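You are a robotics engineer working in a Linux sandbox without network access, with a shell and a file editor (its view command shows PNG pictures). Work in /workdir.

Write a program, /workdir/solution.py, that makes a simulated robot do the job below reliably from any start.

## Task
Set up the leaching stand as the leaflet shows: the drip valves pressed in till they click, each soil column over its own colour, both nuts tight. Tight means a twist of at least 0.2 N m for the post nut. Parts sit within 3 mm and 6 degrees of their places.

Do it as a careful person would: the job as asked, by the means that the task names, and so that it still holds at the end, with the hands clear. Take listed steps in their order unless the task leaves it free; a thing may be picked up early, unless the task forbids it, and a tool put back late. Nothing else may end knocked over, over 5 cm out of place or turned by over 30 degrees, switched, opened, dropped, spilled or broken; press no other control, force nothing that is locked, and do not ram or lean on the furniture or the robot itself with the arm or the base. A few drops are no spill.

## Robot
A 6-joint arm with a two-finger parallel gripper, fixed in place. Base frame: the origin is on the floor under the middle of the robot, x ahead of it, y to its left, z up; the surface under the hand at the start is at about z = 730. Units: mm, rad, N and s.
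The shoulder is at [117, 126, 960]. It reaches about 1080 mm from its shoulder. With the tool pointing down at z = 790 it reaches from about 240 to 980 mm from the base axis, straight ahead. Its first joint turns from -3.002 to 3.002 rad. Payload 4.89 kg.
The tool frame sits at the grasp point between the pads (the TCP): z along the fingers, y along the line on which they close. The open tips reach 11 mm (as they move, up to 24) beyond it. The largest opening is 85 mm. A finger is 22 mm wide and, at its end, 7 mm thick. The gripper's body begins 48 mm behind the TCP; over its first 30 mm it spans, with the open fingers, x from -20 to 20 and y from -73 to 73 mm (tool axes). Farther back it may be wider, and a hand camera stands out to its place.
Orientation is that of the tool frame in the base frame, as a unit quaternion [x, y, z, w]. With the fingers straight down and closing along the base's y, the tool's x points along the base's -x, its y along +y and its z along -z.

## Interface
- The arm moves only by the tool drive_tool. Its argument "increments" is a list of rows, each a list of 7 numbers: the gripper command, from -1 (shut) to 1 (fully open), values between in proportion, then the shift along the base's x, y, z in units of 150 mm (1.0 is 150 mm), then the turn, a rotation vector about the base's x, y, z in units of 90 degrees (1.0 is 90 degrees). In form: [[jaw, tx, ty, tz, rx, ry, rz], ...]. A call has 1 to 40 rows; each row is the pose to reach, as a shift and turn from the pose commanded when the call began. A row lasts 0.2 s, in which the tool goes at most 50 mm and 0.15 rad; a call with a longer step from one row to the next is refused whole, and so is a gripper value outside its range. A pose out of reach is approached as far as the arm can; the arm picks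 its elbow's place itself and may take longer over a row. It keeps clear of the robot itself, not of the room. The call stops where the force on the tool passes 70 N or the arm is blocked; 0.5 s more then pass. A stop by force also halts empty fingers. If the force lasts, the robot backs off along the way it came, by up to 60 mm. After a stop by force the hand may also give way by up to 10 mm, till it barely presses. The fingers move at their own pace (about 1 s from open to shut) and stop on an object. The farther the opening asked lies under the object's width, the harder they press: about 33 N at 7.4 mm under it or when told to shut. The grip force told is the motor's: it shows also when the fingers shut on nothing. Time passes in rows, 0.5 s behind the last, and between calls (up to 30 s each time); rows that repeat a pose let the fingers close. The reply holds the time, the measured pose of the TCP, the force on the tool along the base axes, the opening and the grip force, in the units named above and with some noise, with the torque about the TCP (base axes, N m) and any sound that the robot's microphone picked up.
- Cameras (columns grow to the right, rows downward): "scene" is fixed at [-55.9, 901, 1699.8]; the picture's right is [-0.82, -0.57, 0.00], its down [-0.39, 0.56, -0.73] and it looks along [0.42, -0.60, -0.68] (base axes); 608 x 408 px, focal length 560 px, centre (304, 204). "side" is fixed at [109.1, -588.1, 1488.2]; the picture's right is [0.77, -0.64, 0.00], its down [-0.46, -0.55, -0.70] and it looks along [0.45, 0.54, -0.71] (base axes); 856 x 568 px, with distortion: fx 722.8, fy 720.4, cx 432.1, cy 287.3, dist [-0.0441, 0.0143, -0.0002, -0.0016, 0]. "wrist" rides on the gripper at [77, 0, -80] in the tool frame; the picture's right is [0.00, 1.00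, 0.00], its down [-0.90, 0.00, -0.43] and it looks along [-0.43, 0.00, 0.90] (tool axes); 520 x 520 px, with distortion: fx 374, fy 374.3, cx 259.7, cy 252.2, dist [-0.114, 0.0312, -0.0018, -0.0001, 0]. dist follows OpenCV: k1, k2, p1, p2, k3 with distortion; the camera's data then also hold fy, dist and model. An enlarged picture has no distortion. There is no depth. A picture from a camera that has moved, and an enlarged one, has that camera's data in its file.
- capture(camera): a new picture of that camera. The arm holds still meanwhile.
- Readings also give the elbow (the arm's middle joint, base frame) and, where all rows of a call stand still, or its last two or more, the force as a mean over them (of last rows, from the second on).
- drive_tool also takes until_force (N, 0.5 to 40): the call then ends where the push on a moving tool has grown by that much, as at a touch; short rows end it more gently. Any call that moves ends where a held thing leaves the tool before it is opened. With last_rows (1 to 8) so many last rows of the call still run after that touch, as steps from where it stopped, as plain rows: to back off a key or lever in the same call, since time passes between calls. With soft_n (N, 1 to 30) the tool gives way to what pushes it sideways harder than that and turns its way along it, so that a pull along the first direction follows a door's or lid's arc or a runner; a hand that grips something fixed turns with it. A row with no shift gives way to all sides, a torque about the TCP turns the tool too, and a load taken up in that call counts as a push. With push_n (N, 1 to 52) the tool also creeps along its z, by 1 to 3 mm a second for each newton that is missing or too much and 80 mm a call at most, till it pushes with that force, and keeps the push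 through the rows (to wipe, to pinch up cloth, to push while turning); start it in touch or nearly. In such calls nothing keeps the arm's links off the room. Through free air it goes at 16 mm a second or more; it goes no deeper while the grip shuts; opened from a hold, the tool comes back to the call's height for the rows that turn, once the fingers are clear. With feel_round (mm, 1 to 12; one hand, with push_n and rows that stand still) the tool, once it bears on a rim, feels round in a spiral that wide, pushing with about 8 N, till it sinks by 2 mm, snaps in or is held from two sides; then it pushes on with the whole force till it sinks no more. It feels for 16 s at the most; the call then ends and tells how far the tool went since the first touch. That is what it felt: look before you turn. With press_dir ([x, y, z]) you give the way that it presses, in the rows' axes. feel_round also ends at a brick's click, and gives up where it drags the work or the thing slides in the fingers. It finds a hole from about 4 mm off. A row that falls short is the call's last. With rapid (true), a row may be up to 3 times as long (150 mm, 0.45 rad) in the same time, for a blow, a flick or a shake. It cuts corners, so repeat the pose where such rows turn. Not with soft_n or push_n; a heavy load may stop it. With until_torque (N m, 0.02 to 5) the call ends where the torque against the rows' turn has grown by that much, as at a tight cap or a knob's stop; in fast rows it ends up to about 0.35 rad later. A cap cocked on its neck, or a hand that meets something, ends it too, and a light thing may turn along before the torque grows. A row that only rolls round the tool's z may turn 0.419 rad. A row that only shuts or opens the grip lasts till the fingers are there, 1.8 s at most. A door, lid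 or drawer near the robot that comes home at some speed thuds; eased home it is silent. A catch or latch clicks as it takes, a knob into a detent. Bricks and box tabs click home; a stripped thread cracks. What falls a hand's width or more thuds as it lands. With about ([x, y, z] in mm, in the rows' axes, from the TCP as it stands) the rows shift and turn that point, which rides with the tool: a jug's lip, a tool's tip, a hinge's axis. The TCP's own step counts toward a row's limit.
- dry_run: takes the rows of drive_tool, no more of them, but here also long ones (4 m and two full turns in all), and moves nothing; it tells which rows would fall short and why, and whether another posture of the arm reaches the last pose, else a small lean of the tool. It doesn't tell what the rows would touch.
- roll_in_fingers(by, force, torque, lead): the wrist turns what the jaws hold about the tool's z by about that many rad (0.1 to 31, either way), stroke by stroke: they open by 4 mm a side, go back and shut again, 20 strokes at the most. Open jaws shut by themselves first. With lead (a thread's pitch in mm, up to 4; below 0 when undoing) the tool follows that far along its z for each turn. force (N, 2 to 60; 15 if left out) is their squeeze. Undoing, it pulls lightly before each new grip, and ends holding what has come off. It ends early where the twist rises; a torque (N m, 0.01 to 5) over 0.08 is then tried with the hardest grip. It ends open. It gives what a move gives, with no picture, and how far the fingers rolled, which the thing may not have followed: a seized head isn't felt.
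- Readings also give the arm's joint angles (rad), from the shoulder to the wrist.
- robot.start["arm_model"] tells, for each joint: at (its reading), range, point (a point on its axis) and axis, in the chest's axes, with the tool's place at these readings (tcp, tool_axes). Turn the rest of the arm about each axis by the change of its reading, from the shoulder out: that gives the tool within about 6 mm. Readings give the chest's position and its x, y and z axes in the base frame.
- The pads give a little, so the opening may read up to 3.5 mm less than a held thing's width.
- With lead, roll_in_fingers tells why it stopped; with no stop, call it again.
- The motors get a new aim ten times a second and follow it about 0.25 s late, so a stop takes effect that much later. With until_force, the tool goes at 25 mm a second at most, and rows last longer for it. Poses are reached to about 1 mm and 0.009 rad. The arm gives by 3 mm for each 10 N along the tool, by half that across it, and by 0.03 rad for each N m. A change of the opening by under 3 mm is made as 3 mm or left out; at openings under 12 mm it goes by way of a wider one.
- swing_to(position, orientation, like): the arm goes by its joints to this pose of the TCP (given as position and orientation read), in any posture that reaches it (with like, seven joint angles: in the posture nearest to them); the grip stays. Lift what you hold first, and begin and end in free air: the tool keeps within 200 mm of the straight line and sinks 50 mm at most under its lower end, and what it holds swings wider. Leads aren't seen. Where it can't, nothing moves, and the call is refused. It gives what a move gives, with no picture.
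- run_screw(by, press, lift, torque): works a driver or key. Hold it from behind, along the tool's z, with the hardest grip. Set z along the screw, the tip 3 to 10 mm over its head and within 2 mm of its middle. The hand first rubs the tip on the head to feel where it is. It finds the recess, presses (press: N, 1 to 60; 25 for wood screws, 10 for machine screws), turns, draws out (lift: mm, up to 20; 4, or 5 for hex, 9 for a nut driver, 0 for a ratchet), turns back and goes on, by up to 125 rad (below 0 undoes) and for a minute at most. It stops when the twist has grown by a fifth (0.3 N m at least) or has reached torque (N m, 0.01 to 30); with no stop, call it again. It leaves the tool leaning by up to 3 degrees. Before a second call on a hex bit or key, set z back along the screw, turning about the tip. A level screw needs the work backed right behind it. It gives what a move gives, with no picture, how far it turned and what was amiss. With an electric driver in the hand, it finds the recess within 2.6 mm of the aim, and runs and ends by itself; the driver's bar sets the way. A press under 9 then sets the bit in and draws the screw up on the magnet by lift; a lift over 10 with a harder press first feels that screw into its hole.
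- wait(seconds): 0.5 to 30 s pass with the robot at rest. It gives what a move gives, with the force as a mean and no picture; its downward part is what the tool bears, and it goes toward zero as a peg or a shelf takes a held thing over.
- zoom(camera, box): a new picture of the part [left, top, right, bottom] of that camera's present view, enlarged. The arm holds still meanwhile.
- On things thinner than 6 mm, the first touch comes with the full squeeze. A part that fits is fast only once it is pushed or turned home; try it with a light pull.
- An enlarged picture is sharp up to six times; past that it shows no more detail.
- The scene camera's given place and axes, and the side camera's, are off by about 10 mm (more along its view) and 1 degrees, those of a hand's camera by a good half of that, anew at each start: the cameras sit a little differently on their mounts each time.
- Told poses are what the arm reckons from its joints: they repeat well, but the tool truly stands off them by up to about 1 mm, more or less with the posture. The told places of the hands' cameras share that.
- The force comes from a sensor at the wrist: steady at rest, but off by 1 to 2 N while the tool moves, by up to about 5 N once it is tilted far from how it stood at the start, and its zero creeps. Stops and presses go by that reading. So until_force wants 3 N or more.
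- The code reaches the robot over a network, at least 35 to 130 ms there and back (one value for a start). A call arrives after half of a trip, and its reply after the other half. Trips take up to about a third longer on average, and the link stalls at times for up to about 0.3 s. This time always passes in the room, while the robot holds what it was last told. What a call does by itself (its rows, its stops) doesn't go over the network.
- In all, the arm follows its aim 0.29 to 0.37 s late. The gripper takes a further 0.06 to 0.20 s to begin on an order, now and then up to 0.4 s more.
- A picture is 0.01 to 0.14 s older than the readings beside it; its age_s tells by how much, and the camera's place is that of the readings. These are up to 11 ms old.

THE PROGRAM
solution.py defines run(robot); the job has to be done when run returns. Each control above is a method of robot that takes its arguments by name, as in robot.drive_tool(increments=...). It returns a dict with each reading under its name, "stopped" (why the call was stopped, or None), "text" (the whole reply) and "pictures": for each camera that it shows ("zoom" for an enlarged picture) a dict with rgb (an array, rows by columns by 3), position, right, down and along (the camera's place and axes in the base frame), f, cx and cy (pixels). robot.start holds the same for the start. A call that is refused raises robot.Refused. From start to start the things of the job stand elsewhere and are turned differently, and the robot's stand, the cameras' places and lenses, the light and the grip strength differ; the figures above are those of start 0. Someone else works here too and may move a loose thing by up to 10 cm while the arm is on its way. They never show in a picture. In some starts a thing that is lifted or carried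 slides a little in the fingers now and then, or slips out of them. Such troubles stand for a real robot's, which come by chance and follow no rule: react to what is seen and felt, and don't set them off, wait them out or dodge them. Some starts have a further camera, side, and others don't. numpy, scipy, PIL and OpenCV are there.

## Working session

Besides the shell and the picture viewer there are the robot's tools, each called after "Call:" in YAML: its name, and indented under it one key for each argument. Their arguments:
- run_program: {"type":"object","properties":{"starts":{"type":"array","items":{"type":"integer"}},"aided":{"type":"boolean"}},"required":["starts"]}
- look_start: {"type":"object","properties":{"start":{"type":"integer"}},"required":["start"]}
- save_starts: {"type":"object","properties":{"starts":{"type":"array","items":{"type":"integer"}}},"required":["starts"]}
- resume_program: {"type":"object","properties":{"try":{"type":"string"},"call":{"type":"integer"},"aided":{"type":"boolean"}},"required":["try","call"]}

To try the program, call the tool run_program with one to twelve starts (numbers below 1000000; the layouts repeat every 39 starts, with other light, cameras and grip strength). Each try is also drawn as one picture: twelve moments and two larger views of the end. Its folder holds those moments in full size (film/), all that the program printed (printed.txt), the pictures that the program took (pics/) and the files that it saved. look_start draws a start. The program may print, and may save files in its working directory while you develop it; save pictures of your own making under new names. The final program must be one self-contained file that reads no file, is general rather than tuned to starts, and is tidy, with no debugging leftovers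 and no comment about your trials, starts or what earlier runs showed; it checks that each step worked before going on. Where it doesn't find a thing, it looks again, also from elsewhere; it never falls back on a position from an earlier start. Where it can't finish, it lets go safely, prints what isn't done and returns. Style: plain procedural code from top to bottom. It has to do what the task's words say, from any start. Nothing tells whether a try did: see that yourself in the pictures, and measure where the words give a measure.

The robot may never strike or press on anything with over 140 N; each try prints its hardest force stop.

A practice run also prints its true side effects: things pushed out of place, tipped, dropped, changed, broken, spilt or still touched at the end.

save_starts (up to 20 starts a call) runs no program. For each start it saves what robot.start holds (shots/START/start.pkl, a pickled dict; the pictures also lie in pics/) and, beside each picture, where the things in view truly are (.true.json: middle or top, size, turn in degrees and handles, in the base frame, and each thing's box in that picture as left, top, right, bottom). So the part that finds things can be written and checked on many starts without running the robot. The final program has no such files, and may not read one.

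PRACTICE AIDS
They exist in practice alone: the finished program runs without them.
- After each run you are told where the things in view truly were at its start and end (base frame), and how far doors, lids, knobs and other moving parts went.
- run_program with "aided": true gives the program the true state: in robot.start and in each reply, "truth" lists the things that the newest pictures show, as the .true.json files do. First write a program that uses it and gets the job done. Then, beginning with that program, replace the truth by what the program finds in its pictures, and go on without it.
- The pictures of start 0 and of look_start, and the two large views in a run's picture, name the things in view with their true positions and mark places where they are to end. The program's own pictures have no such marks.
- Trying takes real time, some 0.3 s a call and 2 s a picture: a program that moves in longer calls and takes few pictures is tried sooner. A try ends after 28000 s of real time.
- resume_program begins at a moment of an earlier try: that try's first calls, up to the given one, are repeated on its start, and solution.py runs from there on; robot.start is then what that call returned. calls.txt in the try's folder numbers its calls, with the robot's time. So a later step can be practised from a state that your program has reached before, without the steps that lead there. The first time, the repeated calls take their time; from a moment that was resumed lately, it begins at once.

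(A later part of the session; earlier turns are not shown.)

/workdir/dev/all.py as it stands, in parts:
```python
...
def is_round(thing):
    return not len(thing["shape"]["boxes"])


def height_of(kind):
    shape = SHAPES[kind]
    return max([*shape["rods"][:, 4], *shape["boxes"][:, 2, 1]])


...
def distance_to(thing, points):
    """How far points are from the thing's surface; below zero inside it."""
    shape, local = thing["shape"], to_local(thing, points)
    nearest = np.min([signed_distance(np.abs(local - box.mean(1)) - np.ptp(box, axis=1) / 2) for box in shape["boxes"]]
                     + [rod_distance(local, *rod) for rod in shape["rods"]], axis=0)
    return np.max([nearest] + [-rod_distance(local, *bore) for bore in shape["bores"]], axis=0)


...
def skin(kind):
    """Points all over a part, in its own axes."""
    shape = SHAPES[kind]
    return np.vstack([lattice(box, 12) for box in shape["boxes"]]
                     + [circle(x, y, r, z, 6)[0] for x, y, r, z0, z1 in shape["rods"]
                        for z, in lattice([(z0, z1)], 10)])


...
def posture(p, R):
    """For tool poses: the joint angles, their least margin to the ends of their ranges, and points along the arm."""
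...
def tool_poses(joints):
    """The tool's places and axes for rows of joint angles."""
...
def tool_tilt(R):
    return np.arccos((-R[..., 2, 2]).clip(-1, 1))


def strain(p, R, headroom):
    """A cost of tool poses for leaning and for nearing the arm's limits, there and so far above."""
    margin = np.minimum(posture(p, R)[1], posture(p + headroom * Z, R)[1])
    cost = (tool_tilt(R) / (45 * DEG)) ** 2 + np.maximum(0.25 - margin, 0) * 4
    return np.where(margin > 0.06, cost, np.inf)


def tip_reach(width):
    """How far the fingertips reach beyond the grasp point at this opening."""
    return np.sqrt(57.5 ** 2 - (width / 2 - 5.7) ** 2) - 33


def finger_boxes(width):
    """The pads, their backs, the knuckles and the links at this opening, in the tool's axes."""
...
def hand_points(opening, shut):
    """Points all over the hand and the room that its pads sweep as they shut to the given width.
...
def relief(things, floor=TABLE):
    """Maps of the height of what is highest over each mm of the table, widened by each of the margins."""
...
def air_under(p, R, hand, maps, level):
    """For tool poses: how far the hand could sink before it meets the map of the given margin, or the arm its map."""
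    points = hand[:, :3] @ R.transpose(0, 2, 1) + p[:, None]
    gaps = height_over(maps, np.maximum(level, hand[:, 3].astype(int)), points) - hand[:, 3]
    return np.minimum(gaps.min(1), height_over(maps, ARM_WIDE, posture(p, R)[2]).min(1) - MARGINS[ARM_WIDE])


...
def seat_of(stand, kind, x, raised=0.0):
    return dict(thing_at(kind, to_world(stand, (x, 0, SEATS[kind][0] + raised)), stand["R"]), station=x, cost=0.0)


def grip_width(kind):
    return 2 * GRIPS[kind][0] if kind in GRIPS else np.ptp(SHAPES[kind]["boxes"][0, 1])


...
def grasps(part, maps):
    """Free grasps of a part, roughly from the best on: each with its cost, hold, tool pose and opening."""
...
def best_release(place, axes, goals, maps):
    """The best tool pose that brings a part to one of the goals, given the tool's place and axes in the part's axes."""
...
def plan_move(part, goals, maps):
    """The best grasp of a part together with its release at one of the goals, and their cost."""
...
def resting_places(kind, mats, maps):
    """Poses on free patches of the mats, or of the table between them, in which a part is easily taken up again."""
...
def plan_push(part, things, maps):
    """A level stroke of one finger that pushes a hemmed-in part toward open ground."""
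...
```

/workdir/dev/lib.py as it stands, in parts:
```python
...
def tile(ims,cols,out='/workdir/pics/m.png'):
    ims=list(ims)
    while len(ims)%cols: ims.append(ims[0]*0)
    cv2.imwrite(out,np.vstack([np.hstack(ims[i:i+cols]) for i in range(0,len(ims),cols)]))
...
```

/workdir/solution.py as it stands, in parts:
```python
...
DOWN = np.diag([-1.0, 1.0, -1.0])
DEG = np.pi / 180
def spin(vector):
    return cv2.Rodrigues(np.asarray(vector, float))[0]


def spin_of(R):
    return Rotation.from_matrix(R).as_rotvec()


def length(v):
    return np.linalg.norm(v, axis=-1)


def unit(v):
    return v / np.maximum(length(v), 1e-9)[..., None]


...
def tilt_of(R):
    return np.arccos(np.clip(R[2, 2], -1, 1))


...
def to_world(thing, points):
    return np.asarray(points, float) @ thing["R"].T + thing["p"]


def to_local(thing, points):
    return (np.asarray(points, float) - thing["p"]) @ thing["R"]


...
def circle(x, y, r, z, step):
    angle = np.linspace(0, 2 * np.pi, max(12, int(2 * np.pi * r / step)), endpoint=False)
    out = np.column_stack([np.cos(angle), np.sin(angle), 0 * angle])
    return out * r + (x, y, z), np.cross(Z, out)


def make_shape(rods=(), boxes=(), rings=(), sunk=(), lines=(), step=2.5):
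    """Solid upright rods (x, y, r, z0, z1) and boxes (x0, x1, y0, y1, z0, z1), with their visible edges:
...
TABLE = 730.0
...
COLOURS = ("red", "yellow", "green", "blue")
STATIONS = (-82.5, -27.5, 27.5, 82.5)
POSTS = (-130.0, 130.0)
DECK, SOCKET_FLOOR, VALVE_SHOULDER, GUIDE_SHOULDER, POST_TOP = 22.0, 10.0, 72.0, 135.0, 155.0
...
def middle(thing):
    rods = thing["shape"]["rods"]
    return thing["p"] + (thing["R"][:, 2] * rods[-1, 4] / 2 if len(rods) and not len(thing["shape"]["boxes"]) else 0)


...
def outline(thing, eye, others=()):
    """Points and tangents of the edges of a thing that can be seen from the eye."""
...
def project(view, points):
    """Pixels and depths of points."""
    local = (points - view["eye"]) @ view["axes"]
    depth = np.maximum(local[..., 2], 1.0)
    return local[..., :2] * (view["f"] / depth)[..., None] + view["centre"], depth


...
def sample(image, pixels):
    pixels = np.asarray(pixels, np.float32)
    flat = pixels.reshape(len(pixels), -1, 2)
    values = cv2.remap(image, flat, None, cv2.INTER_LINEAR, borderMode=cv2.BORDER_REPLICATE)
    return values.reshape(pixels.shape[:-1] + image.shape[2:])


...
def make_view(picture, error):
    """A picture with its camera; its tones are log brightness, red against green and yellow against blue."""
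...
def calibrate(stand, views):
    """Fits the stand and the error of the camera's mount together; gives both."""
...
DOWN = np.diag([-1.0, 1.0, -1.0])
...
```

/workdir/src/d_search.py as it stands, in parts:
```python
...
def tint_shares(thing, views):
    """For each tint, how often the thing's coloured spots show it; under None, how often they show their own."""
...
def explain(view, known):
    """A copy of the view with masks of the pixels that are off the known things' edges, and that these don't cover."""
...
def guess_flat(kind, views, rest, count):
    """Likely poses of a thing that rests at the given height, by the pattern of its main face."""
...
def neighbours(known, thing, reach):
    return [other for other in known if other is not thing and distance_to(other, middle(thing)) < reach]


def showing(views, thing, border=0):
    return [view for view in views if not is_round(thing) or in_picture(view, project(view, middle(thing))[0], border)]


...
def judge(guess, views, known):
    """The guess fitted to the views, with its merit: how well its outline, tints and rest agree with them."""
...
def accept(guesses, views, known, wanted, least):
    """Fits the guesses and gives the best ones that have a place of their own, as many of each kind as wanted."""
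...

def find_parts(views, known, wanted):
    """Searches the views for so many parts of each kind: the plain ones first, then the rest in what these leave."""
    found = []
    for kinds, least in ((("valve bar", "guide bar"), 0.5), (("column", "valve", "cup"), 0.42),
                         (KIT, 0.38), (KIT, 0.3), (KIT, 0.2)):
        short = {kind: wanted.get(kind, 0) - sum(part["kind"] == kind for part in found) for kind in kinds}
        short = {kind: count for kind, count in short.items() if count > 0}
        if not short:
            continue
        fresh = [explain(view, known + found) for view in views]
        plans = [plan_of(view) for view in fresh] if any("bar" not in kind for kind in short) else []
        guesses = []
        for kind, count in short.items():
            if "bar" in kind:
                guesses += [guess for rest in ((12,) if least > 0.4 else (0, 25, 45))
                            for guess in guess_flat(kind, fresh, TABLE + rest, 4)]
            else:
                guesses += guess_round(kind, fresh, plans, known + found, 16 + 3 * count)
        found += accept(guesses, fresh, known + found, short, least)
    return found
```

```bash
cd /workdir && cat > src/g_move.py <<'E'
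# ---------------------------------------------------------------- moving
# The rig is a dict with the robot, its last readings and all that is known of the table.

CRUISE_FLOOR = TABLE + 95


def note(rig, reply):
    rig.update(p=np.array(reply["position"], float), R=Rotation.from_quat(reply["orientation"]).as_matrix(),
               width=reply["width"], force=np.array(reply.get("mean force", reply["contact_force"]), float))
    return reply


def seated(rig):
    return [seat_of(rig["stand"], kind, x) for kind, x in rig["filled"]]


def around(rig, but=None):
    """All things on the table, but one."""
    things = [rig["stand"], *rig["fixtures"], *seated(rig), *rig["loose"]]
    return [thing for thing in things if thing is not but and thing is not None]


def carried(rig):
    return dict(rig["held"], p=to_world(rig, rig["held"]["p"]), R=rig["R"] @ rig["held"]["R"])


def loaded_hand(rig):
    if not rig["held"]:
        return hand_points(85, 10)
    width = grip_width(rig["held"]["kind"])
    load = to_world(rig["held"], skin(rig["held"]["kind"]))
    return np.vstack([hand_points(width, width), np.insert(load, 3, 0, 1)])


def follow(rig, p, R, **options):
    """Drives the tool through the poses, one for each row, till a call is stopped."""
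    for first in range(0, len(p), 22):
        shifts = (p[first:first + 22] - rig["p"]) / 150
        turns = spin_of(R[first:first + 22] @ rig["R"].T) / (90 * DEG)
        rows = np.insert(np.hstack([shifts, turns]), 0, rig["opening"] / 42.5 - 1, 1)
        reply = note(rig, rig["robot"].drive_tool(increments=rows.tolist(), **options))
        if reply["stopped"] or length(rig["p"] - p[:first + 22][-1]) > 7:
            break
    return reply


def move(rig, p, R=None, step=40, rest=0, **options):
    """Drives the tool straight to a pose, so many mm a row, and rests there for so many rows."""
    turn = spin_of(R @ rig["R"].T) if R is not None else np.zeros(3)
    count = int(max(length(p - rig["p"]) / step, length(turn) / 0.12)) + 1
    shares = np.minimum(np.arange(1, count + rest + 1) / count, 1)
    return follow(rig, rig["p"] + np.outer(shares, p - rig["p"]),
                  np.array([spin(share * turn) @ rig["R"] for share in shares]), **options)


def settle(rig, p, R):
    """Brings the tool to a pose in free air as exactly as the arm can."""
    for _ in range(4):
        move(rig, p, R, step=20, rest=1)
        if length((rig["p"] - p)[:2]) < 0.5 and length(spin_of(R @ rig["R"].T)) < 0.005:
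            break


def set_grip(rig, opening):
    rig["opening"] = opening
    move(rig, rig["p"], rest=3)


def route(start, end, hand, maps):
    """The lowest way by the joints, from above one tool pose to above another, that keeps the hand over all things."""
    p, R = np.array([start[0], end[0]]), np.array([start[1], end[1]])
    for level in (WIDE, ROOMY):
        least = np.maximum(14 - air_under(p, R, hand, maps, level), 0)
        for extra in sorted(product((0, 15, 35, 60, 90, 130, 180), repeat=2), key=sum):
            joints, margin, _ = posture(p + np.outer(least + extra, Z), R)
            if margin.min() > -0.02 and air_under(*tool_poses(np.linspace(*joints, 40)), hand, maps, level).min() > 8:
                places, axes = tool_poses(np.linspace(*joints, 600))
                turned = length(spin_of(axes[1:] @ axes[:-1].transpose(0, 2, 1)))
                rows = np.r_[0, np.cumsum(np.maximum(length(np.diff(places, axis=0)) / 38, turned / 0.115))]
                picked = np.searchsorted(rows, np.linspace(0, rows[-1], int(rows[-1]) + 2))
                return places[picked], axes[picked]
    return None


def travel(rig, p, R):
    """Takes the tool up and across to a place straight above the given pose, or at it where that is high enough."""
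    hand, maps = loaded_hand(rig), relief(around(rig), CRUISE_FLOOR)
    start, hub = (rig["p"], rig["R"]), (np.array([500, (rig["p"][1] + p[1]) / 2, 1080]), DOWN)
    legs = [route(start, (p, R), hand, maps)]
    if not all(legs):
        legs = [route(start, hub, hand, maps), route(hub, (p, R), hand, maps)]
    if not all(legs):
        return False
    for places, axes in legs:
        if length(places[0] - rig["p"]) > 3 and move(rig, places[0], axes[0], step=30)["stopped"]:
            return False
        if length(places[0] - rig["p"]) > 9 or follow(rig, places[1:], axes[1:])["stopped"]:
            return False
    return length(places[-1] - rig["p"]) < 9


def lower(rig, p, force):
    """Lowers the tool to a place or till it is held up, giving way sideways; tells how far short it stays."""
    unloaded = rig["force"]
    move(rig, p, step=5, rest=1, until_force=force)
    for _ in range(5):
        height = rig["p"][2]
        if height < p[2] + 2.5:
            break
        move(rig, rig["p"], rest=2)
        give = 0.12 * (rig["force"] - unloaded)[:2]
        move(rig, np.r_[rig["p"][:2] + give, p[2]], step=4, rest=1, until_force=force)
        if rig["p"][2] > height - 0.4:
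            break
    return rig["p"][2] - p[2]


E
cat > src/h_look.py <<'E'
# ---------------------------------------------------------------- looking

SIGHT = unit(np.array([-0.19, 0, 0.98]))
VIEW_AXES = np.array([spin(lean * DEG * way) @ spin(yaw * DEG * Z) @ DOWN for yaw in range(0, 360, 45)
                      for lean in (0, 14, 28, 42) for way in circle(0, 0, 1, 0, 1)[0][:12 if lean else 1]])


def look(rig, target, half):
    """A view, from where the hand is, of what lies within so many mm of the target."""
    lens = rig["robot"].start["pictures"]["wrist"]
    side = len(lens["rgb"])
    local = (to_local(rig, target) - CAMERA_PLACE) @ CAMERA_AXES
    scale = lens["f"] / max(local[2], 40)
    size = int(np.clip(half * scale, 45, side // 2))
    centre = np.clip(local[:2] * scale + (lens["cx"], lens["cy"]), size, side - size).astype(int)
    reply = note(rig, rig["robot"].zoom(camera="wrist", box=np.r_[centre - size, centre + size].tolist()))
    fingers = {"kind": "fingers", "shape": make_shape(boxes=finger_boxes(rig["width"])[:6]), "p": rig["p"], "R": rig["R"]}
    return dict(make_view(reply["pictures"]["zoom"], rig["error"]), veils=[fingers], white=rig["white"])


def go_and_look(rig, target, distance, half, slant, yaw=None, earlier=(), thing=None):
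    """A view of the target from about the given distance, slant and yaw of the hand: from another side than the
    earlier views, and from where the thing is least hidden."""
    stretch = np.repeat([1, 1.2, 1.5], len(VIEW_AXES))
    R = np.tile(VIEW_AXES, (3, 1, 1))
    sights = R @ SIGHT
    eyes = target - distance * stretch[:, None] * sights
    p = eyes - R @ CAMERA_PLACE
    costs = strain(p, R, 0) + 5 * stretch + ((np.arccos(-sights[:, 2]) / DEG - slant) / 15) ** 2
    if yaw is None:
        costs += 0.4 * length(posture(p, R)[0] - posture(rig["p"], rig["R"])[0])
    else:
        costs += 4 * length(R[..., 0] + spin(yaw * DEG * Z) @ X)
    for view in earlier:
        costs += 8 * np.maximum(1 - length(sights - unit(target - view["eye"])) / 0.85, 0)
    order = np.argsort(costs)[:min(300, np.isfinite(costs).sum())]
    order = order[air_under(p[order], R[order], loaded_hand(rig), relief(around(rig), CRUISE_FLOOR), WIDE) > 8][:60]
    if thing:
        others = neighbours(around(rig), thing, 120)
        costs[order] -= [8 * len(outline(thing, eyes[k], others)[0]) / len(outline(thing, eyes[k])[0]) for k in order]
    for k in sorted(order, key=costs.item)[:4]:
        if travel(rig, p[k], R[k]):
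            move(rig, p[k], R[k], rest=1)
            break
    view = look(rig, target, half)
    view["veils"] += [carried(rig)] if rig["held"] else []
    return view


def close_views(rig, thing, half):
    views = []
    for _ in range(2):
        views.append(go_and_look(rig, middle(thing), 2 * half + 70, half, 35, earlier=views, thing=thing))
    return views


def wide_views(rig, centre, xs, ys, slant):
    """Views of a grid of places round the centre."""
    places = [(x, y, 0) for k, y in enumerate(ys) for x in xs[::-1 if k % 2 else 1]]
    return [go_and_look(rig, np.r_[centre[:2], TABLE + 20] + place, 390, 175, slant, 0) for place in places]


def find_stand(rig):
    """Searches the table, from its middle outward, for the stand."""
    views = []
    for xs, ys in (((640,), (-20, 140)), ((500, 780), (-40, 160)), ((500, 760), (-260, 380))):
        views += wide_views(rig, np.zeros(3), xs, ys, 11)
        guesses = guess_flat("stand", [explain(view, []) for view in views], TABLE, 4)
        for stand in accept(guesses, views, [], {"stand": 1}, 0.1):
            if tint_shares(stand, views)[None] > 0.3:
                return stand, views
    raise RuntimeError("the stand wasn't found")


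def measure_stand(rig):
    """Finds the stand, and by views of it from all round the error of the camera's mount and the tones of white."""
    rig["stand"], _ = find_stand(rig)
    views = [go_and_look(rig, rig["stand"]["p"] + DECK * Z, distance, 170, slant, yaw)
             for yaw, slant, distance in ((0, 50, 380), (0, 10, 200), (90, 40, 330), (135, 15, 380), (135, 10, 200),
                                          (-45, 25, 220), (-90, 40, 330), (-135, 10, 290))]
    rig["stand"], rig["error"] = calibrate(rig["stand"], views)
    if rig["stand"]["support"] < 0.3:
        raise RuntimeError("the stand couldn't be measured")
    deck = to_world(rig["stand"], [(x, 28, DECK) for x in STATIONS])
    rig["white"] = np.median(np.vstack([sample(view["tones"], project(view, deck)[0]) for view in views]), axis=0)


def find_fixtures(rig, views):
    fresh = [explain(view, [rig["stand"]]) for view in views]
    for kind, rest in (("leaflet", TABLE + 1), ("holder mat", TABLE), ("rail mat", TABLE)):
        if all(fixture["kind"] != kind for fixture in rig["fixtures"]):
            guesses = [guess for guess in guess_flat(kind, fresh, rest, 8)
                       if all(length(guess["p"] - mat["p"]) > 200 for mat in mats_of(rig))]
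            rig["fixtures"] += accept(guesses, views, around(rig), {kind: 1}, 0.2)


def mats_of(rig):
    return [fixture for fixture in rig["fixtures"] if "mat" in fixture["kind"]]


def missing(rig):
    counts = {kind: count - sum(thing["kind"] == kind for thing in around(rig)) for kind, count in KIT.items()}
    return {kind: count for kind, count in counts.items() if count > 0}


def forget(rig, part):
    rig["loose"] = [other for other in rig["loose"] if other is not part]


def confirm(rig, part, views):
    """Fits a loose part anew, either way up, and gives it; where the views don't bear it out, it is forgotten."""
    forget(rig, part)
    guesses = [part, dict(part, p=2 * middle(part) - part["p"], R=part["R"] @ DOWN)][:2 if is_round(part) else 1]
    best = max((judge(guess, views, around(rig)) for guess in guesses), key=lambda thing: thing["merit"])
    if best["merit"] < 0.24:
        return None
    rig["loose"].append(best)
    return best


def take_stock(rig, views, least):
    """Checks the loose parts that the views show well, and searches the views for those that are missing."""
    for part in list(rig["loose"]):
        if is_round(part) and len(showing(views, part, 50)) > 1:
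            confirm(rig, part, views)
    rig["loose"] += find_parts(views, around(rig), missing(rig), least)


def survey(rig):
    """Looks over the whole table: first from above, on later calls from other places and farther afield."""
    xs, ys, slant = (((-160, -40, 80, 200), range(435, -436, -145), 11),
                     ((-230, -90, 50, 190, 300), range(-560, 561, 160), 25))[rig["surveys"] % 2]
    rig["surveys"] += 1
    views = wide_views(rig, rig["stand"]["p"], xs, ys, slant)
    find_fixtures(rig, views)
    take_stock(rig, views, 0.2)


def search_near(rig, place):
    take_stock(rig, wide_views(rig, place, (-65, 65), (-70, 70), 11), 0.3)


def follow_stand(rig, views):
    """Keeps up with small shifts of the stand, and searches for it after a large one."""
    stand = fit(rig["stand"], views, seated(rig), (4, 2.5, 1.5), (2, 2, 0.01, 1e-5, 1e-5, 0.02))
    if stand["support"] > 0.25:
        rig["stand"] = stand
    else:
        stand, views = find_stand(rig)
        rig["stand"] = stand
        rig["stand"] = fit(stand, views, seated(rig), (4, 2.5, 1.5), (2, 2, 0.01, 1e-5, 1e-5, 0.02))


E
cat > src/i_job.py <<'E'
# ---------------------------------------------------------------- handling parts

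def holding(rig):
    return rig["held"] is not None and abs(rig["width"] - grip_width(rig["held"]["kind"]) + 1) < 3.5


def withdraw(rig):
    """Lifts the empty hand straight up, clear of all things, and opens it."""
    rig["held"] = None
    air = air_under(rig["p"][None], rig["R"][None], loaded_hand(rig), relief(around(rig), CRUISE_FLOOR), ROOMY)[0]
    move(rig, rig["p"] + max(10 - air, 1) * Z, step=20)
    rig["opening"] = 85


def let_go(rig, opening):
    set_grip(rig, opening)
    withdraw(rig)


def between_pads(rig, part):
    """The part in the tool's axes, as the shutting pads centre and square it."""
    axes = rig["R"].T @ part["R"]
    along = unit(axes[:, 2] * (1, 0, 1))
    across = Y if axes[1, 1] > 0 else -Y
    centre = to_local(rig, middle(part)) * (1, 0, 1)
    return dict(part, p=centre - along * height_of(part["kind"]) / 2,
                R=np.column_stack([np.cross(across, along), across, along]))


def pick(rig, part, grasp):
    """Takes up a part, after a last look that it is still there; tells whether the hand holds it."""
    p, R = grasp["p"], grasp["R"]
    rig["opening"] = grasp["opening"]
    if travel(rig, p, R):
        top = to_world(part, skin(part["kind"]))[:, 2].max()
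        settle(rig, np.r_[p[:2], min(max(top + 38, p[2] + 15), rig["p"][2])], R)
        view = look(rig, middle(part), 60 if is_round(part) else 150)
        seen = fit(part, [view], neighbours(around(rig), part, 70), (3, 1.5), (3, 3, 0.05, 0.002, 0.002, 0.1))
        if seen["support"] > 0.2 and length(middle(seen) - middle(part)) < 3 and lower(rig, p, 7) < 3:
            rig["held"] = between_pads(rig, part)
            set_grip(rig, 0)
            if holding(rig):
                forget(rig, part)
                move(rig, rig["p"] + 25 * Z, step=10)
                return True
    let_go(rig, grasp["opening"])
    return False


def look_at_load(rig):
    """Measures how the held part sits in the fingers; tells by how much that differs from what was thought."""
    part = carried(rig)
    view = look(rig, middle(part), 55 if is_round(part) else 150)
    shifts = [rig["R"] @ (x, 0, z) for x, z in product((0, -5, 5), (0, -5, 5, 10))]
    fits = [fit(dict(part, p=part["p"] + shift), [view], (), (4, 2.5, 1.5, 1), (4, 0.3, 4, 0.01, 0.15, 0.005), rig["R"])
            for shift in shifts]
    best = max(fits, key=lambda thing: thing["support"] - 0.004 * length(thing["p"] - part["p"]))
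    if best["support"] > 0.2:
        rig["held"] = between_pads(rig, best)
    return length(carried(rig)["p"] - part["p"])


def bring(rig, goals):
    """Carries the held part to above the best of the goals, and gives the release that suits how it now sits."""
    maps = relief(around(rig))
    for _ in range(3):
        release = best_release(to_local(rig["held"], 0 * Z), rig["held"]["R"].T, goals, maps)
        if release["cost"] == np.inf or not travel(rig, release["p"], release["R"]) or not holding(rig):
            return None
        move(rig, rig["p"], rest=1)
        if look_at_load(rig) < 4:
            break
    R = spin(np.cross(release["R"] @ rig["held"]["R"][:, 2], release["goal"]["R"][:, 2])) @ release["R"]
    return dict(release, p=release["goal"]["p"] - R @ rig["held"]["p"], R=R)


def put_down(rig, goals=None):
    """Sets the held part down on free ground."""
    goals = goals or resting_places(rig["held"]["kind"], mats_of(rig), relief(around(rig)))
    release = bring(rig, goals) if goals else None
    if release:
        move(rig, release["p"] + 25 * Z, release["R"], step=20, rest=1)
        lower(rig, release["p"] - 2 * Z, 5)
    elif holding(rig):
        lower(rig, np.r_[rig["p"][:2], TABLE], 5)
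    if holding(rig):
        rig["loose"].append(carried(rig))
    let_go(rig, grip_width(rig["held"]["kind"]) + 12)


def insert(rig, release):
    """Lowers the held part into its seat, feeling for the hole where it meets the rim; tells whether it went in."""
    p, R, kind = release["p"], release["R"], rig["held"]["kind"]
    depth = SEATS[kind][1] - SEATS[kind][2]
    settle(rig, p + (depth + 7) * Z, R)
    short = lower(rig, p - 2 * Z, 10) - 2
    if short > 2 and holding(rig):
        move(rig, rig["p"], rest=2, push_n=10, feel_round=4, press_dir=[0, 0, -1])
        short = lower(rig, np.r_[rig["p"][:2], p[2] - 2], 10) - 2
    return short < 2 and holding(rig)


def push(rig, stroke):
    rig["opening"] = stroke["opening"]
    if travel(rig, stroke["p"], stroke["R"]):
        settle(rig, stroke["p"] + 45 * Z, stroke["R"])
        if lower(rig, stroke["p"], 6) < 4:
            move(rig, rig["p"] + (STROKE + 4) * stroke["way"], step=2.5, until_force=8)
            move(rig, rig["p"] - 3 * stroke["way"])
    withdraw(rig)


def shift_aside(rig, part):
    """Moves a part to free ground, where it lies handier; tells whether there was a way to try it."""
    maps = relief(around(rig, part))
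    goals = resting_places(part["kind"], mats_of(rig), maps)
    plan = plan_move(part, goals, maps)
    if plan["cost"] < np.inf and pick(rig, part, plan["grasp"]):
        put_down(rig, goals)
    return plan["cost"] < np.inf


def make_room(rig, part):
    """For a part that can't go straight to its seat: moves it, pushes it out, or moves a neighbour away."""
    if shift_aside(rig, part):
        return
    others = around(rig, part)
    stroke = plan_push(part, others, relief(others))
    hemmed_in = not any(grasps(part, relief([rig["stand"], *rig["fixtures"], *seated(rig)])))
    if stroke["cost"] == np.inf or not hemmed_in:
        for other in sorted(neighbours(rig["loose"], part, 70), key=lambda other: distance_to(other, middle(part))):
            other = confirm(rig, other, close_views(rig, other, 80)) if is_round(other) else None
            if other and shift_aside(rig, other):
                return
    if stroke["cost"] < np.inf:
        push(rig, stroke)


def hand_over(rig, kind, x, height):
    """The best upright tool pose at the given height over a seat."""
    others = [thing for thing in around(rig) if (thing["kind"], thing.get("station")) != (kind, x)]
    release = best_release(height * Z, DOWN, [seat_of(rig["stand"], kind, x)], relief(others))
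    if release["cost"] == np.inf or not travel(rig, release["p"], release["R"]):
        raise RuntimeError(f"the hand can't get over a {kind}")
    return release["p"], release["R"]


def press_valve(rig, x):
    """Presses a valve down with the shut fingertips till it clicks; tells whether it is home."""
    rig["opening"] = 0
    p, R = hand_over(rig, "valve", x, height_of("valve") + tip_reach(0))
    settle(rig, p + 20 * Z, R)
    unloaded = rig["force"][2]
    clicked = "heard" in move(rig, p - 2 * Z, step=3, until_force=6)["text"]
    while rig["force"][2] - unloaded < (15 if clicked else 54) and -2 < rig["p"][2] - p[2] < 12:
        clicked |= "heard" in move(rig, rig["p"] - 2 * Z, rest=2)["text"]
    home = abs(rig["p"][2] - p[2]) < (2 if clicked else 1)
    move(rig, rig["p"] + 30 * Z, step=10)
    withdraw(rig)
    return home


def tighten_nut(rig, x):
    """Runs a nut down its post till the twist is reached; tells whether it is tight on the guide bar."""
    rig["opening"] = grip_width("nut") + 14
    p, R = hand_over(rig, "nut", x, tip_reach(grip_width("nut")) + 4)
    settle(rig, p + 28 * Z, R)
    lower(rig, p + SEATS["nut"][2] * Z, 6)
    for _ in range(5):
        reply = note(rig, rig["robot"].roll_in_fingers(by=31, force=15, torque=0.3, lead=1))
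        if reply["stopped"] or rig["p"][2] < p[2] - 3:
            break
    tight = "torque" in (reply["stopped"] or "") and rig["p"][2] < p[2] + 2.5
    withdraw(rig)
    return tight


def check_seat(rig, kind, x):
    """Looks whether a part sits in its seat; one that is there but askew counts as loose again."""
    views = close_views(rig, seat_of(rig["stand"], kind, x), 110 if kind in GRIPS else 160)
    rig["filled"].append((kind, x))
    follow_stand(rig, views)
    rig["filled"].pop()
    seat = seat_of(rig["stand"], kind, x)
    part = fit(seat, views, around(rig), (4, 2.5, 1.5), (2, 2, 4, 0.05, 0.05, 0.02))
    in_place = length(part["p"] - seat["p"]) < 3 and tilt_of(part["R"]) < 6 * DEG
    if part["support"] > 0.2 and not in_place:
        rig["loose"].append(part)
    return part["support"] > 0.2 and in_place


# ---------------------------------------------------------------- the job

STEPS = (("vial", STATIONS), ("valve bar", (0.0,)), ("valve", STATIONS), ("guide bar", (0.0,)), ("nut", POSTS),
         ("column", STATIONS), ("cup", STATIONS))


def seats_for(rig, part, places):
    if part["kind"] == "column":
        places = [x for x in places if COLOURS[STATIONS.index(x)] == part.get("colour")]
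    return [seat_of(rig["stand"], part["kind"], x, SEATS[part["kind"]][2]) for x in places]


def plan_for(rig, part, places):
    return plan_move(part, seats_for(rig, part, places), relief(around(rig, part)))


def fit_one(rig, kind, places):
    """One attempt to bring a part of the kind to one of the empty places."""
    parts = [part for part in rig["loose"] if part["kind"] == kind]
    if not parts:
        survey(rig)
        return
    guess = min(parts, key=lambda part: plan_for(rig, part, places)["cost"])
    part = confirm(rig, guess, close_views(rig, guess, 80 if is_round(guess) else 160))
    if not part:
        search_near(rig, guess["p"])
        return
    plan = plan_for(rig, part, places)
    if plan["cost"] == np.inf:
        make_room(rig, part)
        return
    if not pick(rig, part, plan["grasp"]):
        return
    for _ in range(3):
        release = bring(rig, seats_for(rig, part, places))
        if release and insert(rig, release):
            x = release["goal"]["station"]
            let_go(rig, release["opening"])
            fast = press_valve(rig, x) if kind == "valve" else tighten_nut(rig, x) if kind == "nut" else True
            if check_seat(rig, kind, x) and fast:
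                rig["filled"].append((kind, x))
            return
        if not release or not holding(rig):
            break
        follow_stand(rig, close_views(rig, rig["stand"], 160))
    if holding(rig):
        put_down(rig)
    else:
        withdraw(rig)
        search_near(rig, rig["p"])


def assemble(rig):
    measure_stand(rig)
    survey(rig)
    if len(rig["fixtures"]) < 3:
        survey(rig)
    if len(rig["fixtures"]) < 3:
        raise RuntimeError("the leaflet or a mat wasn't found")
    for kind, places in STEPS:
        for _ in range(8 + 4 * len(places)):
            empty = [x for x in places if (kind, x) not in rig["filled"]]
            if empty and rig["surveys"] < 8:
                fit_one(rig, kind, empty)
        if any((kind, x) not in rig["filled"] for x in places):
            raise RuntimeError(f"a {kind} couldn't be found or fitted")


def run(robot):
    rig = {"robot": robot, "opening": 85, "error": np.zeros(6), "white": np.array([5.1, 0, 0]), "stand": None,
           "fixtures": [], "loose": [], "filled": [], "held": None, "surveys": 0}
    note(rig, robot.start)
    try:
        assemble(rig)
        print("The stand is set up.")
    except (RuntimeError, robot.Refused) as trouble:
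        undone = [kind for kind, places in STEPS for x in places if (kind, x) not in rig["filled"]]
        print(f"Stopped: {trouble}. Not fitted: {', '.join(undone)}.")
        if holding(rig):
            put_down(rig)
    withdraw(rig)
    travel(rig, np.array([400.0, 0.0, 1080.0]), DOWN)
E
python - <<'E'
s=open('/workdir/src/d_search.py').read()
s=s.replace('def find_parts(views, known, wanted):','def find_parts(views, known, wanted, lowest_merit):')
s=s.replace('''        if not short:
            continue''','''        if not short or least < lowest_merit:
            continue''')
open('/workdir/src/d_search.py','w').write(s)
E
cat > dev/dbg.py <<'E'


# ---- development trace
import time as _t, pickle as _pk, traceback as _tb
np.set_printoptions(precision=1,suppress=True,linewidth=200)
_D={'n':0,'t':0,'truth':None,'depth':0,'last':None,'views':0}
_log=open('trace.txt','w')
def _P(*a): print('%4d %5.0f'%(_D['n'],_D['t']),'  '*_D['depth'],*a,file=_log,flush=True)
def _s(x):
    if isinstance(x,dict) and 'kind' in x: return '<%s %s ax%s m%.2f s%.2f%s>'%(x['kind'],middle(x),np.round(x['R'][:,2]*100).astype(int),x.get('merit',0),x.get('support',0),_tr(x))
    if isinstance(x,dict) and 'robot' in x: return ''
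    if isinstance(x,dict) and 'opening' in x: return '{c%.1f p%s tilt%d o%d}'%(x['cost'],x['p'],tool_tilt(x['R'])/DEG,x['opening'])
    if isinstance(x,(list,dict)): return '[%d]'%len(x)
    if isinstance(x,(float,np.floating)): return '%.1f'%x
    return str(x)
def _tr(x):
    T=_D['truth']
    if not T: return ''
    T=T['things'] if isinstance(T,dict) else T
    c=[np.array(t['centre'])-middle(x) for t in T if t['name'].endswith(x['kind']) and 'centre' in t]
    if not c or x['kind'] not in KIT: return ''
    d=min(c,key=length)
    return ' T%s'%d if length(d)<30 else ' T-'
_note=note
def note(rig,reply):
    _note(rig,reply); _D['rig']=rig
    if reply is not rig['robot'].start: _D['n']+=1
    _D['t']=reply['t']; _D['truth']=reply.get('truth') or _D['truth']
    extra=[l for l in reply['text'].split('\n') if l and not l.startswith(('chest','elbow','joint','orientation','t:','position','contact_force','ft_torque','width','grasp_force','mean force','truth'))]
    extra=[('stop' if 'as much as was asked' in l else l[:170]) for l in extra if 'pics/' not in l]
    if extra and not reply['pictures']: _P('   .',rig['p'],'F',rig['force'],'w',rig['width'],' | '.join(extra))
    return reply
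def _wrap(name,pre=False):
    f=globals()[name]
    def g(*a,**k):
        if pre: _P(name,*[_s(x) for x in a]); _D['depth']+=1
        try: r=f(*a,**k)
        finally: _D['depth']-=pre
        if not pre or r is not None: _P(name,*([] if pre else [_s(x) for x in a]),'->',_s(r))
        return r
    globals()[name]=g
for _n in ('fit_one','pick','put_down','insert','push','shift_aside','make_room','press_valve','tighten_nut','check_seat','survey','search_near'): _wrap(_n,True)
for _n in ('confirm','lower'): _wrap(_n)
def _strip(o):
    if isinstance(o,dict): return {k:_strip(v) for k,v in o.items() if k not in('robot','tones','unexplained','uncovered') and not(k=='shape' and o['kind']!='fingers')}
    if isinstance(o,list): return [_strip(v) for v in o]
    return o
_look=look
def look(rig,target,half):
    v=_look(rig,target,half); d=_strip(v); d['rgb']=cv2.imencode('.png',v['rgb'])[1] if _SAVE else None
    _pk.dump(dict(view=d,rig=_strip(rig),truth=_D['truth']),open('v%04d.pkl'%_D['n'],'wb')); return v
_travel=travel
def travel(rig,p,R):
    r=_travel(rig,p,R)
    if not r: _P('TRAVEL FAILED',rig['p'],p,tool_tilt(R)/DEG)
    return r
_fit=fit
def fit(thing,views,*a,**k):
    r=_fit(thing,views,*a,**k); who=_tb.extract_stack(limit=2)[0].name
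    if who in('pick','check_seat','follow_stand'): _P(' fit',thing['kind'],'d',middle(r)-middle(thing),'rot',spin_of(r['R']@thing['R'].T)/DEG,'s%.2f'%r['support'])
    return r
_lal=look_at_load
def look_at_load(rig):
    h=rig['held']; r=_lal(rig); g=rig['held']; T=_tr(carried(rig))
    _P('load d',middle(g)-middle(h),'rot %.1f'%(spin_of(g['R']@h['R'].T)[1]/DEG),'s%.2f'%g['support'],T); return r
_stock=take_stock
def take_stock(rig,views,least):
    t0=_t.time(); _D['depth']+=1; old=[middle(x) for x in rig['loose']]; _stock(rig,views,least)
    for x in rig['loose']:
        if all(length(middle(x)-o)>3 for o in old): _P('new',_s(x))
    _P('missing',missing(rig),'cpu %d'%(_t.time()-t0)); _D['depth']-=1
_ms=measure_stand
def measure_stand(rig):
    _ms(rig); _P('stand',rig['stand']['p'],spin_of(rig['stand']['R'])/DEG,'s%.2f'%rig['stand']['support'],'err',rig['error'][:3],rig['error'][3:]*1000,rig['white'])
_f1=fit_one
def fit_one(rig,kind,places):
    _pk.dump(_strip(rig),open('rig%04d.pkl'%_D['n'],'wb'))
    if kind==_STOP: raise RuntimeError('dev stop')
    return _f1(rig,kind,places)
_run=run
def run(robot):
    t0=_t.time()
    try: _run(robot)
    except Exception: _P(_tb.format_exc()); print(_tb.format_exc()[-600:])
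    print('calls',_D['n'],'sim',_D['t'],'real',int(_t.time()-t0),'cpu',int(_t.process_time()))
_SAVE=True; _STOP=None
E
cat > dev/mk.sh <<'E'
#!/bin/bash
# mk.sh [extra python line]: solution.py with the development trace
cd /workdir; cat src/*.py dev/dbg.py > solution.py; echo "$1" >> solution.py; python -c "
import os;os.chdir('/tmp');exec(open('/workdir/solution.py').read())"
E
dev/mk.sh '_STOP="valve"'; df -h /workdir | tail -1; du -sh runs
```

```text
/dev/vda        252G  3.2G   79G   4% /
1.1G	runs
```

Call:
run_program:
  starts: [0]
  aided: true

```text
start 0: the program ran to its end; ended at 3 s after 3 calls; force stops 0; side effects: none; picture: runs/015_start0/film.png
truly, at the start (base frame, mm): leaching stand middle [531.0, 67.0, 807.0], turned 29.0 degrees; collecting vial middle [465.0, 316.0, 765.0], turned 14.0 degrees; collecting vial middle [537.0, 319.0, 765.0], turned 46.0 degrees; collecting vial middle [743.0, 344.0, 745.0], turned 96.0 degrees; collecting vial middle [618.0, 275.0, 765.0], turned -165.0 degrees; valve bar middle [543.0, 409.0, 751.0], turned 2.0 degrees; guide bar middle [541.0, 479.0, 750.0], turned 2.0 degrees; red soil column middle [526.0, -317.0, 779.0], turned 156.0 degrees; reservoir cup middle [447.0, -221.0, 758.0], turned -97.0 degrees; yellow soil column middle [446.0, -286.0, 779.0], turned -135.0 degrees; reservoir cup middle [694.0, -200.0, 758.0], turned 84.0 degrees; green soil column middle [618.0, -144.0, 779.0], turned 90.0 degrees; reservoir cup middle [559.0, -166.0, 758.0], turned 163.0 degrees; blue soil column middle [704.0, -155.0, 772.0], turned 160.0 degrees; reservoir cup middle [671.0, -393.0, 747.0], turned 5.0 degrees; drip valve middle [708.0, -287.0, 741.0], turned 71.0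 degrees
truly, at the end (base frame, mm): leaching stand middle [531.0, 67.0, 807.0], turned 29.0 degrees; collecting vial middle [465.0, 316.0, 765.0], turned 14.0 degrees; collecting vial middle [537.0, 319.0, 765.0], turned 46.0 degrees; collecting vial middle [743.0, 344.0, 745.0], turned 96.0 degrees; collecting vial middle [618.0, 275.0, 765.0], turned -165.0 degrees; valve bar middle [543.0, 409.0, 751.0], turned 2.0 degrees; guide bar middle [541.0, 479.0, 750.0], turned 2.0 degrees; red soil column middle [526.0, -317.0, 779.0], turned 156.0 degrees; reservoir cup middle [447.0, -221.0, 758.0], turned -97.0 degrees; yellow soil column middle [446.0, -286.0, 779.0], turned -135.0 degrees; reservoir cup middle [694.0, -200.0, 758.0], turned 84.0 degrees; green soil column middle [618.0, -144.0, 779.0], turned 90.0 degrees; reservoir cup middle [559.0, -166.0, 758.0], turned 163.0 degrees; blue soil column middle [704.0, -155.0, 772.0], turned 160.0 degrees; reservoir cup middle [671.0, -393.0, 747.0], turned 5.0 degrees; drip valve middle [708.0, -287.0, 741.0], turned 71.0 degrees
 "solution.py", line 1591, in look
    v=_look(rig,target,half); d=_strip(v); d['rgb']=cv2.imencode('.png',v['rgb'])[1] if _SAVE else None
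  File "solution.py", line 1131, in look
    reply = note(rig, rig["robot"].zoom(camera="wrist", box=np.r_[centre - size, centre + size].tolist()))
  File "solution.py", line 1567, in note
    _note(rig,reply); _D['rig']=rig
    ~~~~~^^^^^^^^^^^
  File "solution.py", line 1006, in note
    rig.update(p=np.array(reply["position"], float), R=Rotation.from_quat(reply["orientation"]).as_matrix(),
                          ~~~~~^^^^^^^^^^^^
KeyError: 'position'

calls 2 sim 3.1 real 2 cpu 1
```

```bash
cd /workdir && python - <<'E'
s=open('src/h_look.py').read()
s=s.replace('reply = note(rig, rig["robot"].zoom(camera="wrist", box=np.r_[centre - size, centre + size].tolist()))','reply = rig["robot"].zoom(camera="wrist", box=np.r_[centre - size, centre + size].tolist())')
open('src/h_look.py','w').write(s)
s=open('dev/dbg.py').read()
s=s.replace("""    t0=_t.time()
    try: _run(robot)""","""    t0=_t.time(); z=robot.zoom
    def zoom(**k):
        r=z(**k); _D['n']+=1; _D['truth']=r.get('truth'); return r
    robot.zoom=zoom
    try: _run(robot)""")
open('dev/dbg.py','w').write(s)
E
dev/mk.sh '_STOP="valve"'
```

```text
(no output)
```

Call:
run_program:
  starts: [0]
  aided: true

```text
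start 0: the program ran to its end; ended at 505 s after 332 calls; force stops 0; side effects: none; picture: runs/016_start0/film.png
truly, at the start (base frame, mm): leaching stand middle [531.0, 67.0, 807.0], turned 29.0 degrees; collecting vial middle [465.0, 316.0, 765.0], turned 14.0 degrees; collecting vial middle [537.0, 319.0, 765.0], turned 46.0 degrees; collecting vial middle [743.0, 344.0, 745.0], turned 96.0 degrees; collecting vial middle [618.0, 275.0, 765.0], turned -165.0 degrees; valve bar middle [543.0, 409.0, 751.0], turned 2.0 degrees; guide bar middle [541.0, 479.0, 750.0], turned 2.0 degrees; red soil column middle [526.0, -317.0, 779.0], turned 156.0 degrees; reservoir cup middle [447.0, -221.0, 758.0], turned -97.0 degrees; yellow soil column middle [446.0, -286.0, 779.0], turned -135.0 degrees; reservoir cup middle [694.0, -200.0, 758.0], turned 84.0 degrees; green soil column middle [618.0, -144.0, 779.0], turned 90.0 degrees; reservoir cup middle [559.0, -166.0, 758.0], turned 163.0 degrees; blue soil column middle [704.0, -155.0, 772.0], turned 160.0 degrees; reservoir cup middle [671.0, -393.0, 747.0], turned 5.0 degrees; drip valve middle [708.0, -287.0, 741.0], turned 71.0 degrees
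truly, at the end (base frame, mm): leaching stand middle [531.0, 67.0, 807.0], turned 29.0 degrees; collecting vial middle [555.0, 80.0, 766.0], turned -40.0 degrees; collecting vial middle [507.0, 53.0, 766.0], turned 148.0 degrees; collecting vial middle [459.0, 27.0, 766.0], turned -61.0 degrees; collecting vial middle [603.0, 108.0, 766.0], turned 60.0 degrees; valve bar middle [530.0, 67.0, 808.0], turned -151.0 degrees; guide bar middle [541.0, 479.0, 750.0], turned 2.0 degrees; red soil column middle [526.0, -317.0, 779.0], turned 156.0 degrees; reservoir cup middle [447.0, -221.0, 758.0], turned -97.0 degrees; yellow soil column middle [446.0, -286.0, 779.0], turned -135.0 degrees; reservoir cup middle [694.0, -200.0, 758.0], turned 84.0 degrees; green soil column middle [618.0, -144.0, 779.0], turned 90.0 degrees; reservoir cup middle [559.0, -166.0, 758.0], turned 163.0 degrees; blue soil column middle [704.0, -155.0, 772.0], turned 160.0 degrees; reservoir cup middle [671.0, -393.0, 747.0], turned 5.0 degrees; drip valve middle [708.0, -287.0, 741.0], turned 71.0 degrees
Stopped: dev stop. Not fitted: valve, valve, valve, valve, guide bar, nut, nut, column, column, column, column, cup, cup, cup, cup.
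calls 332 sim 505.1 real 503 cpu 113
```

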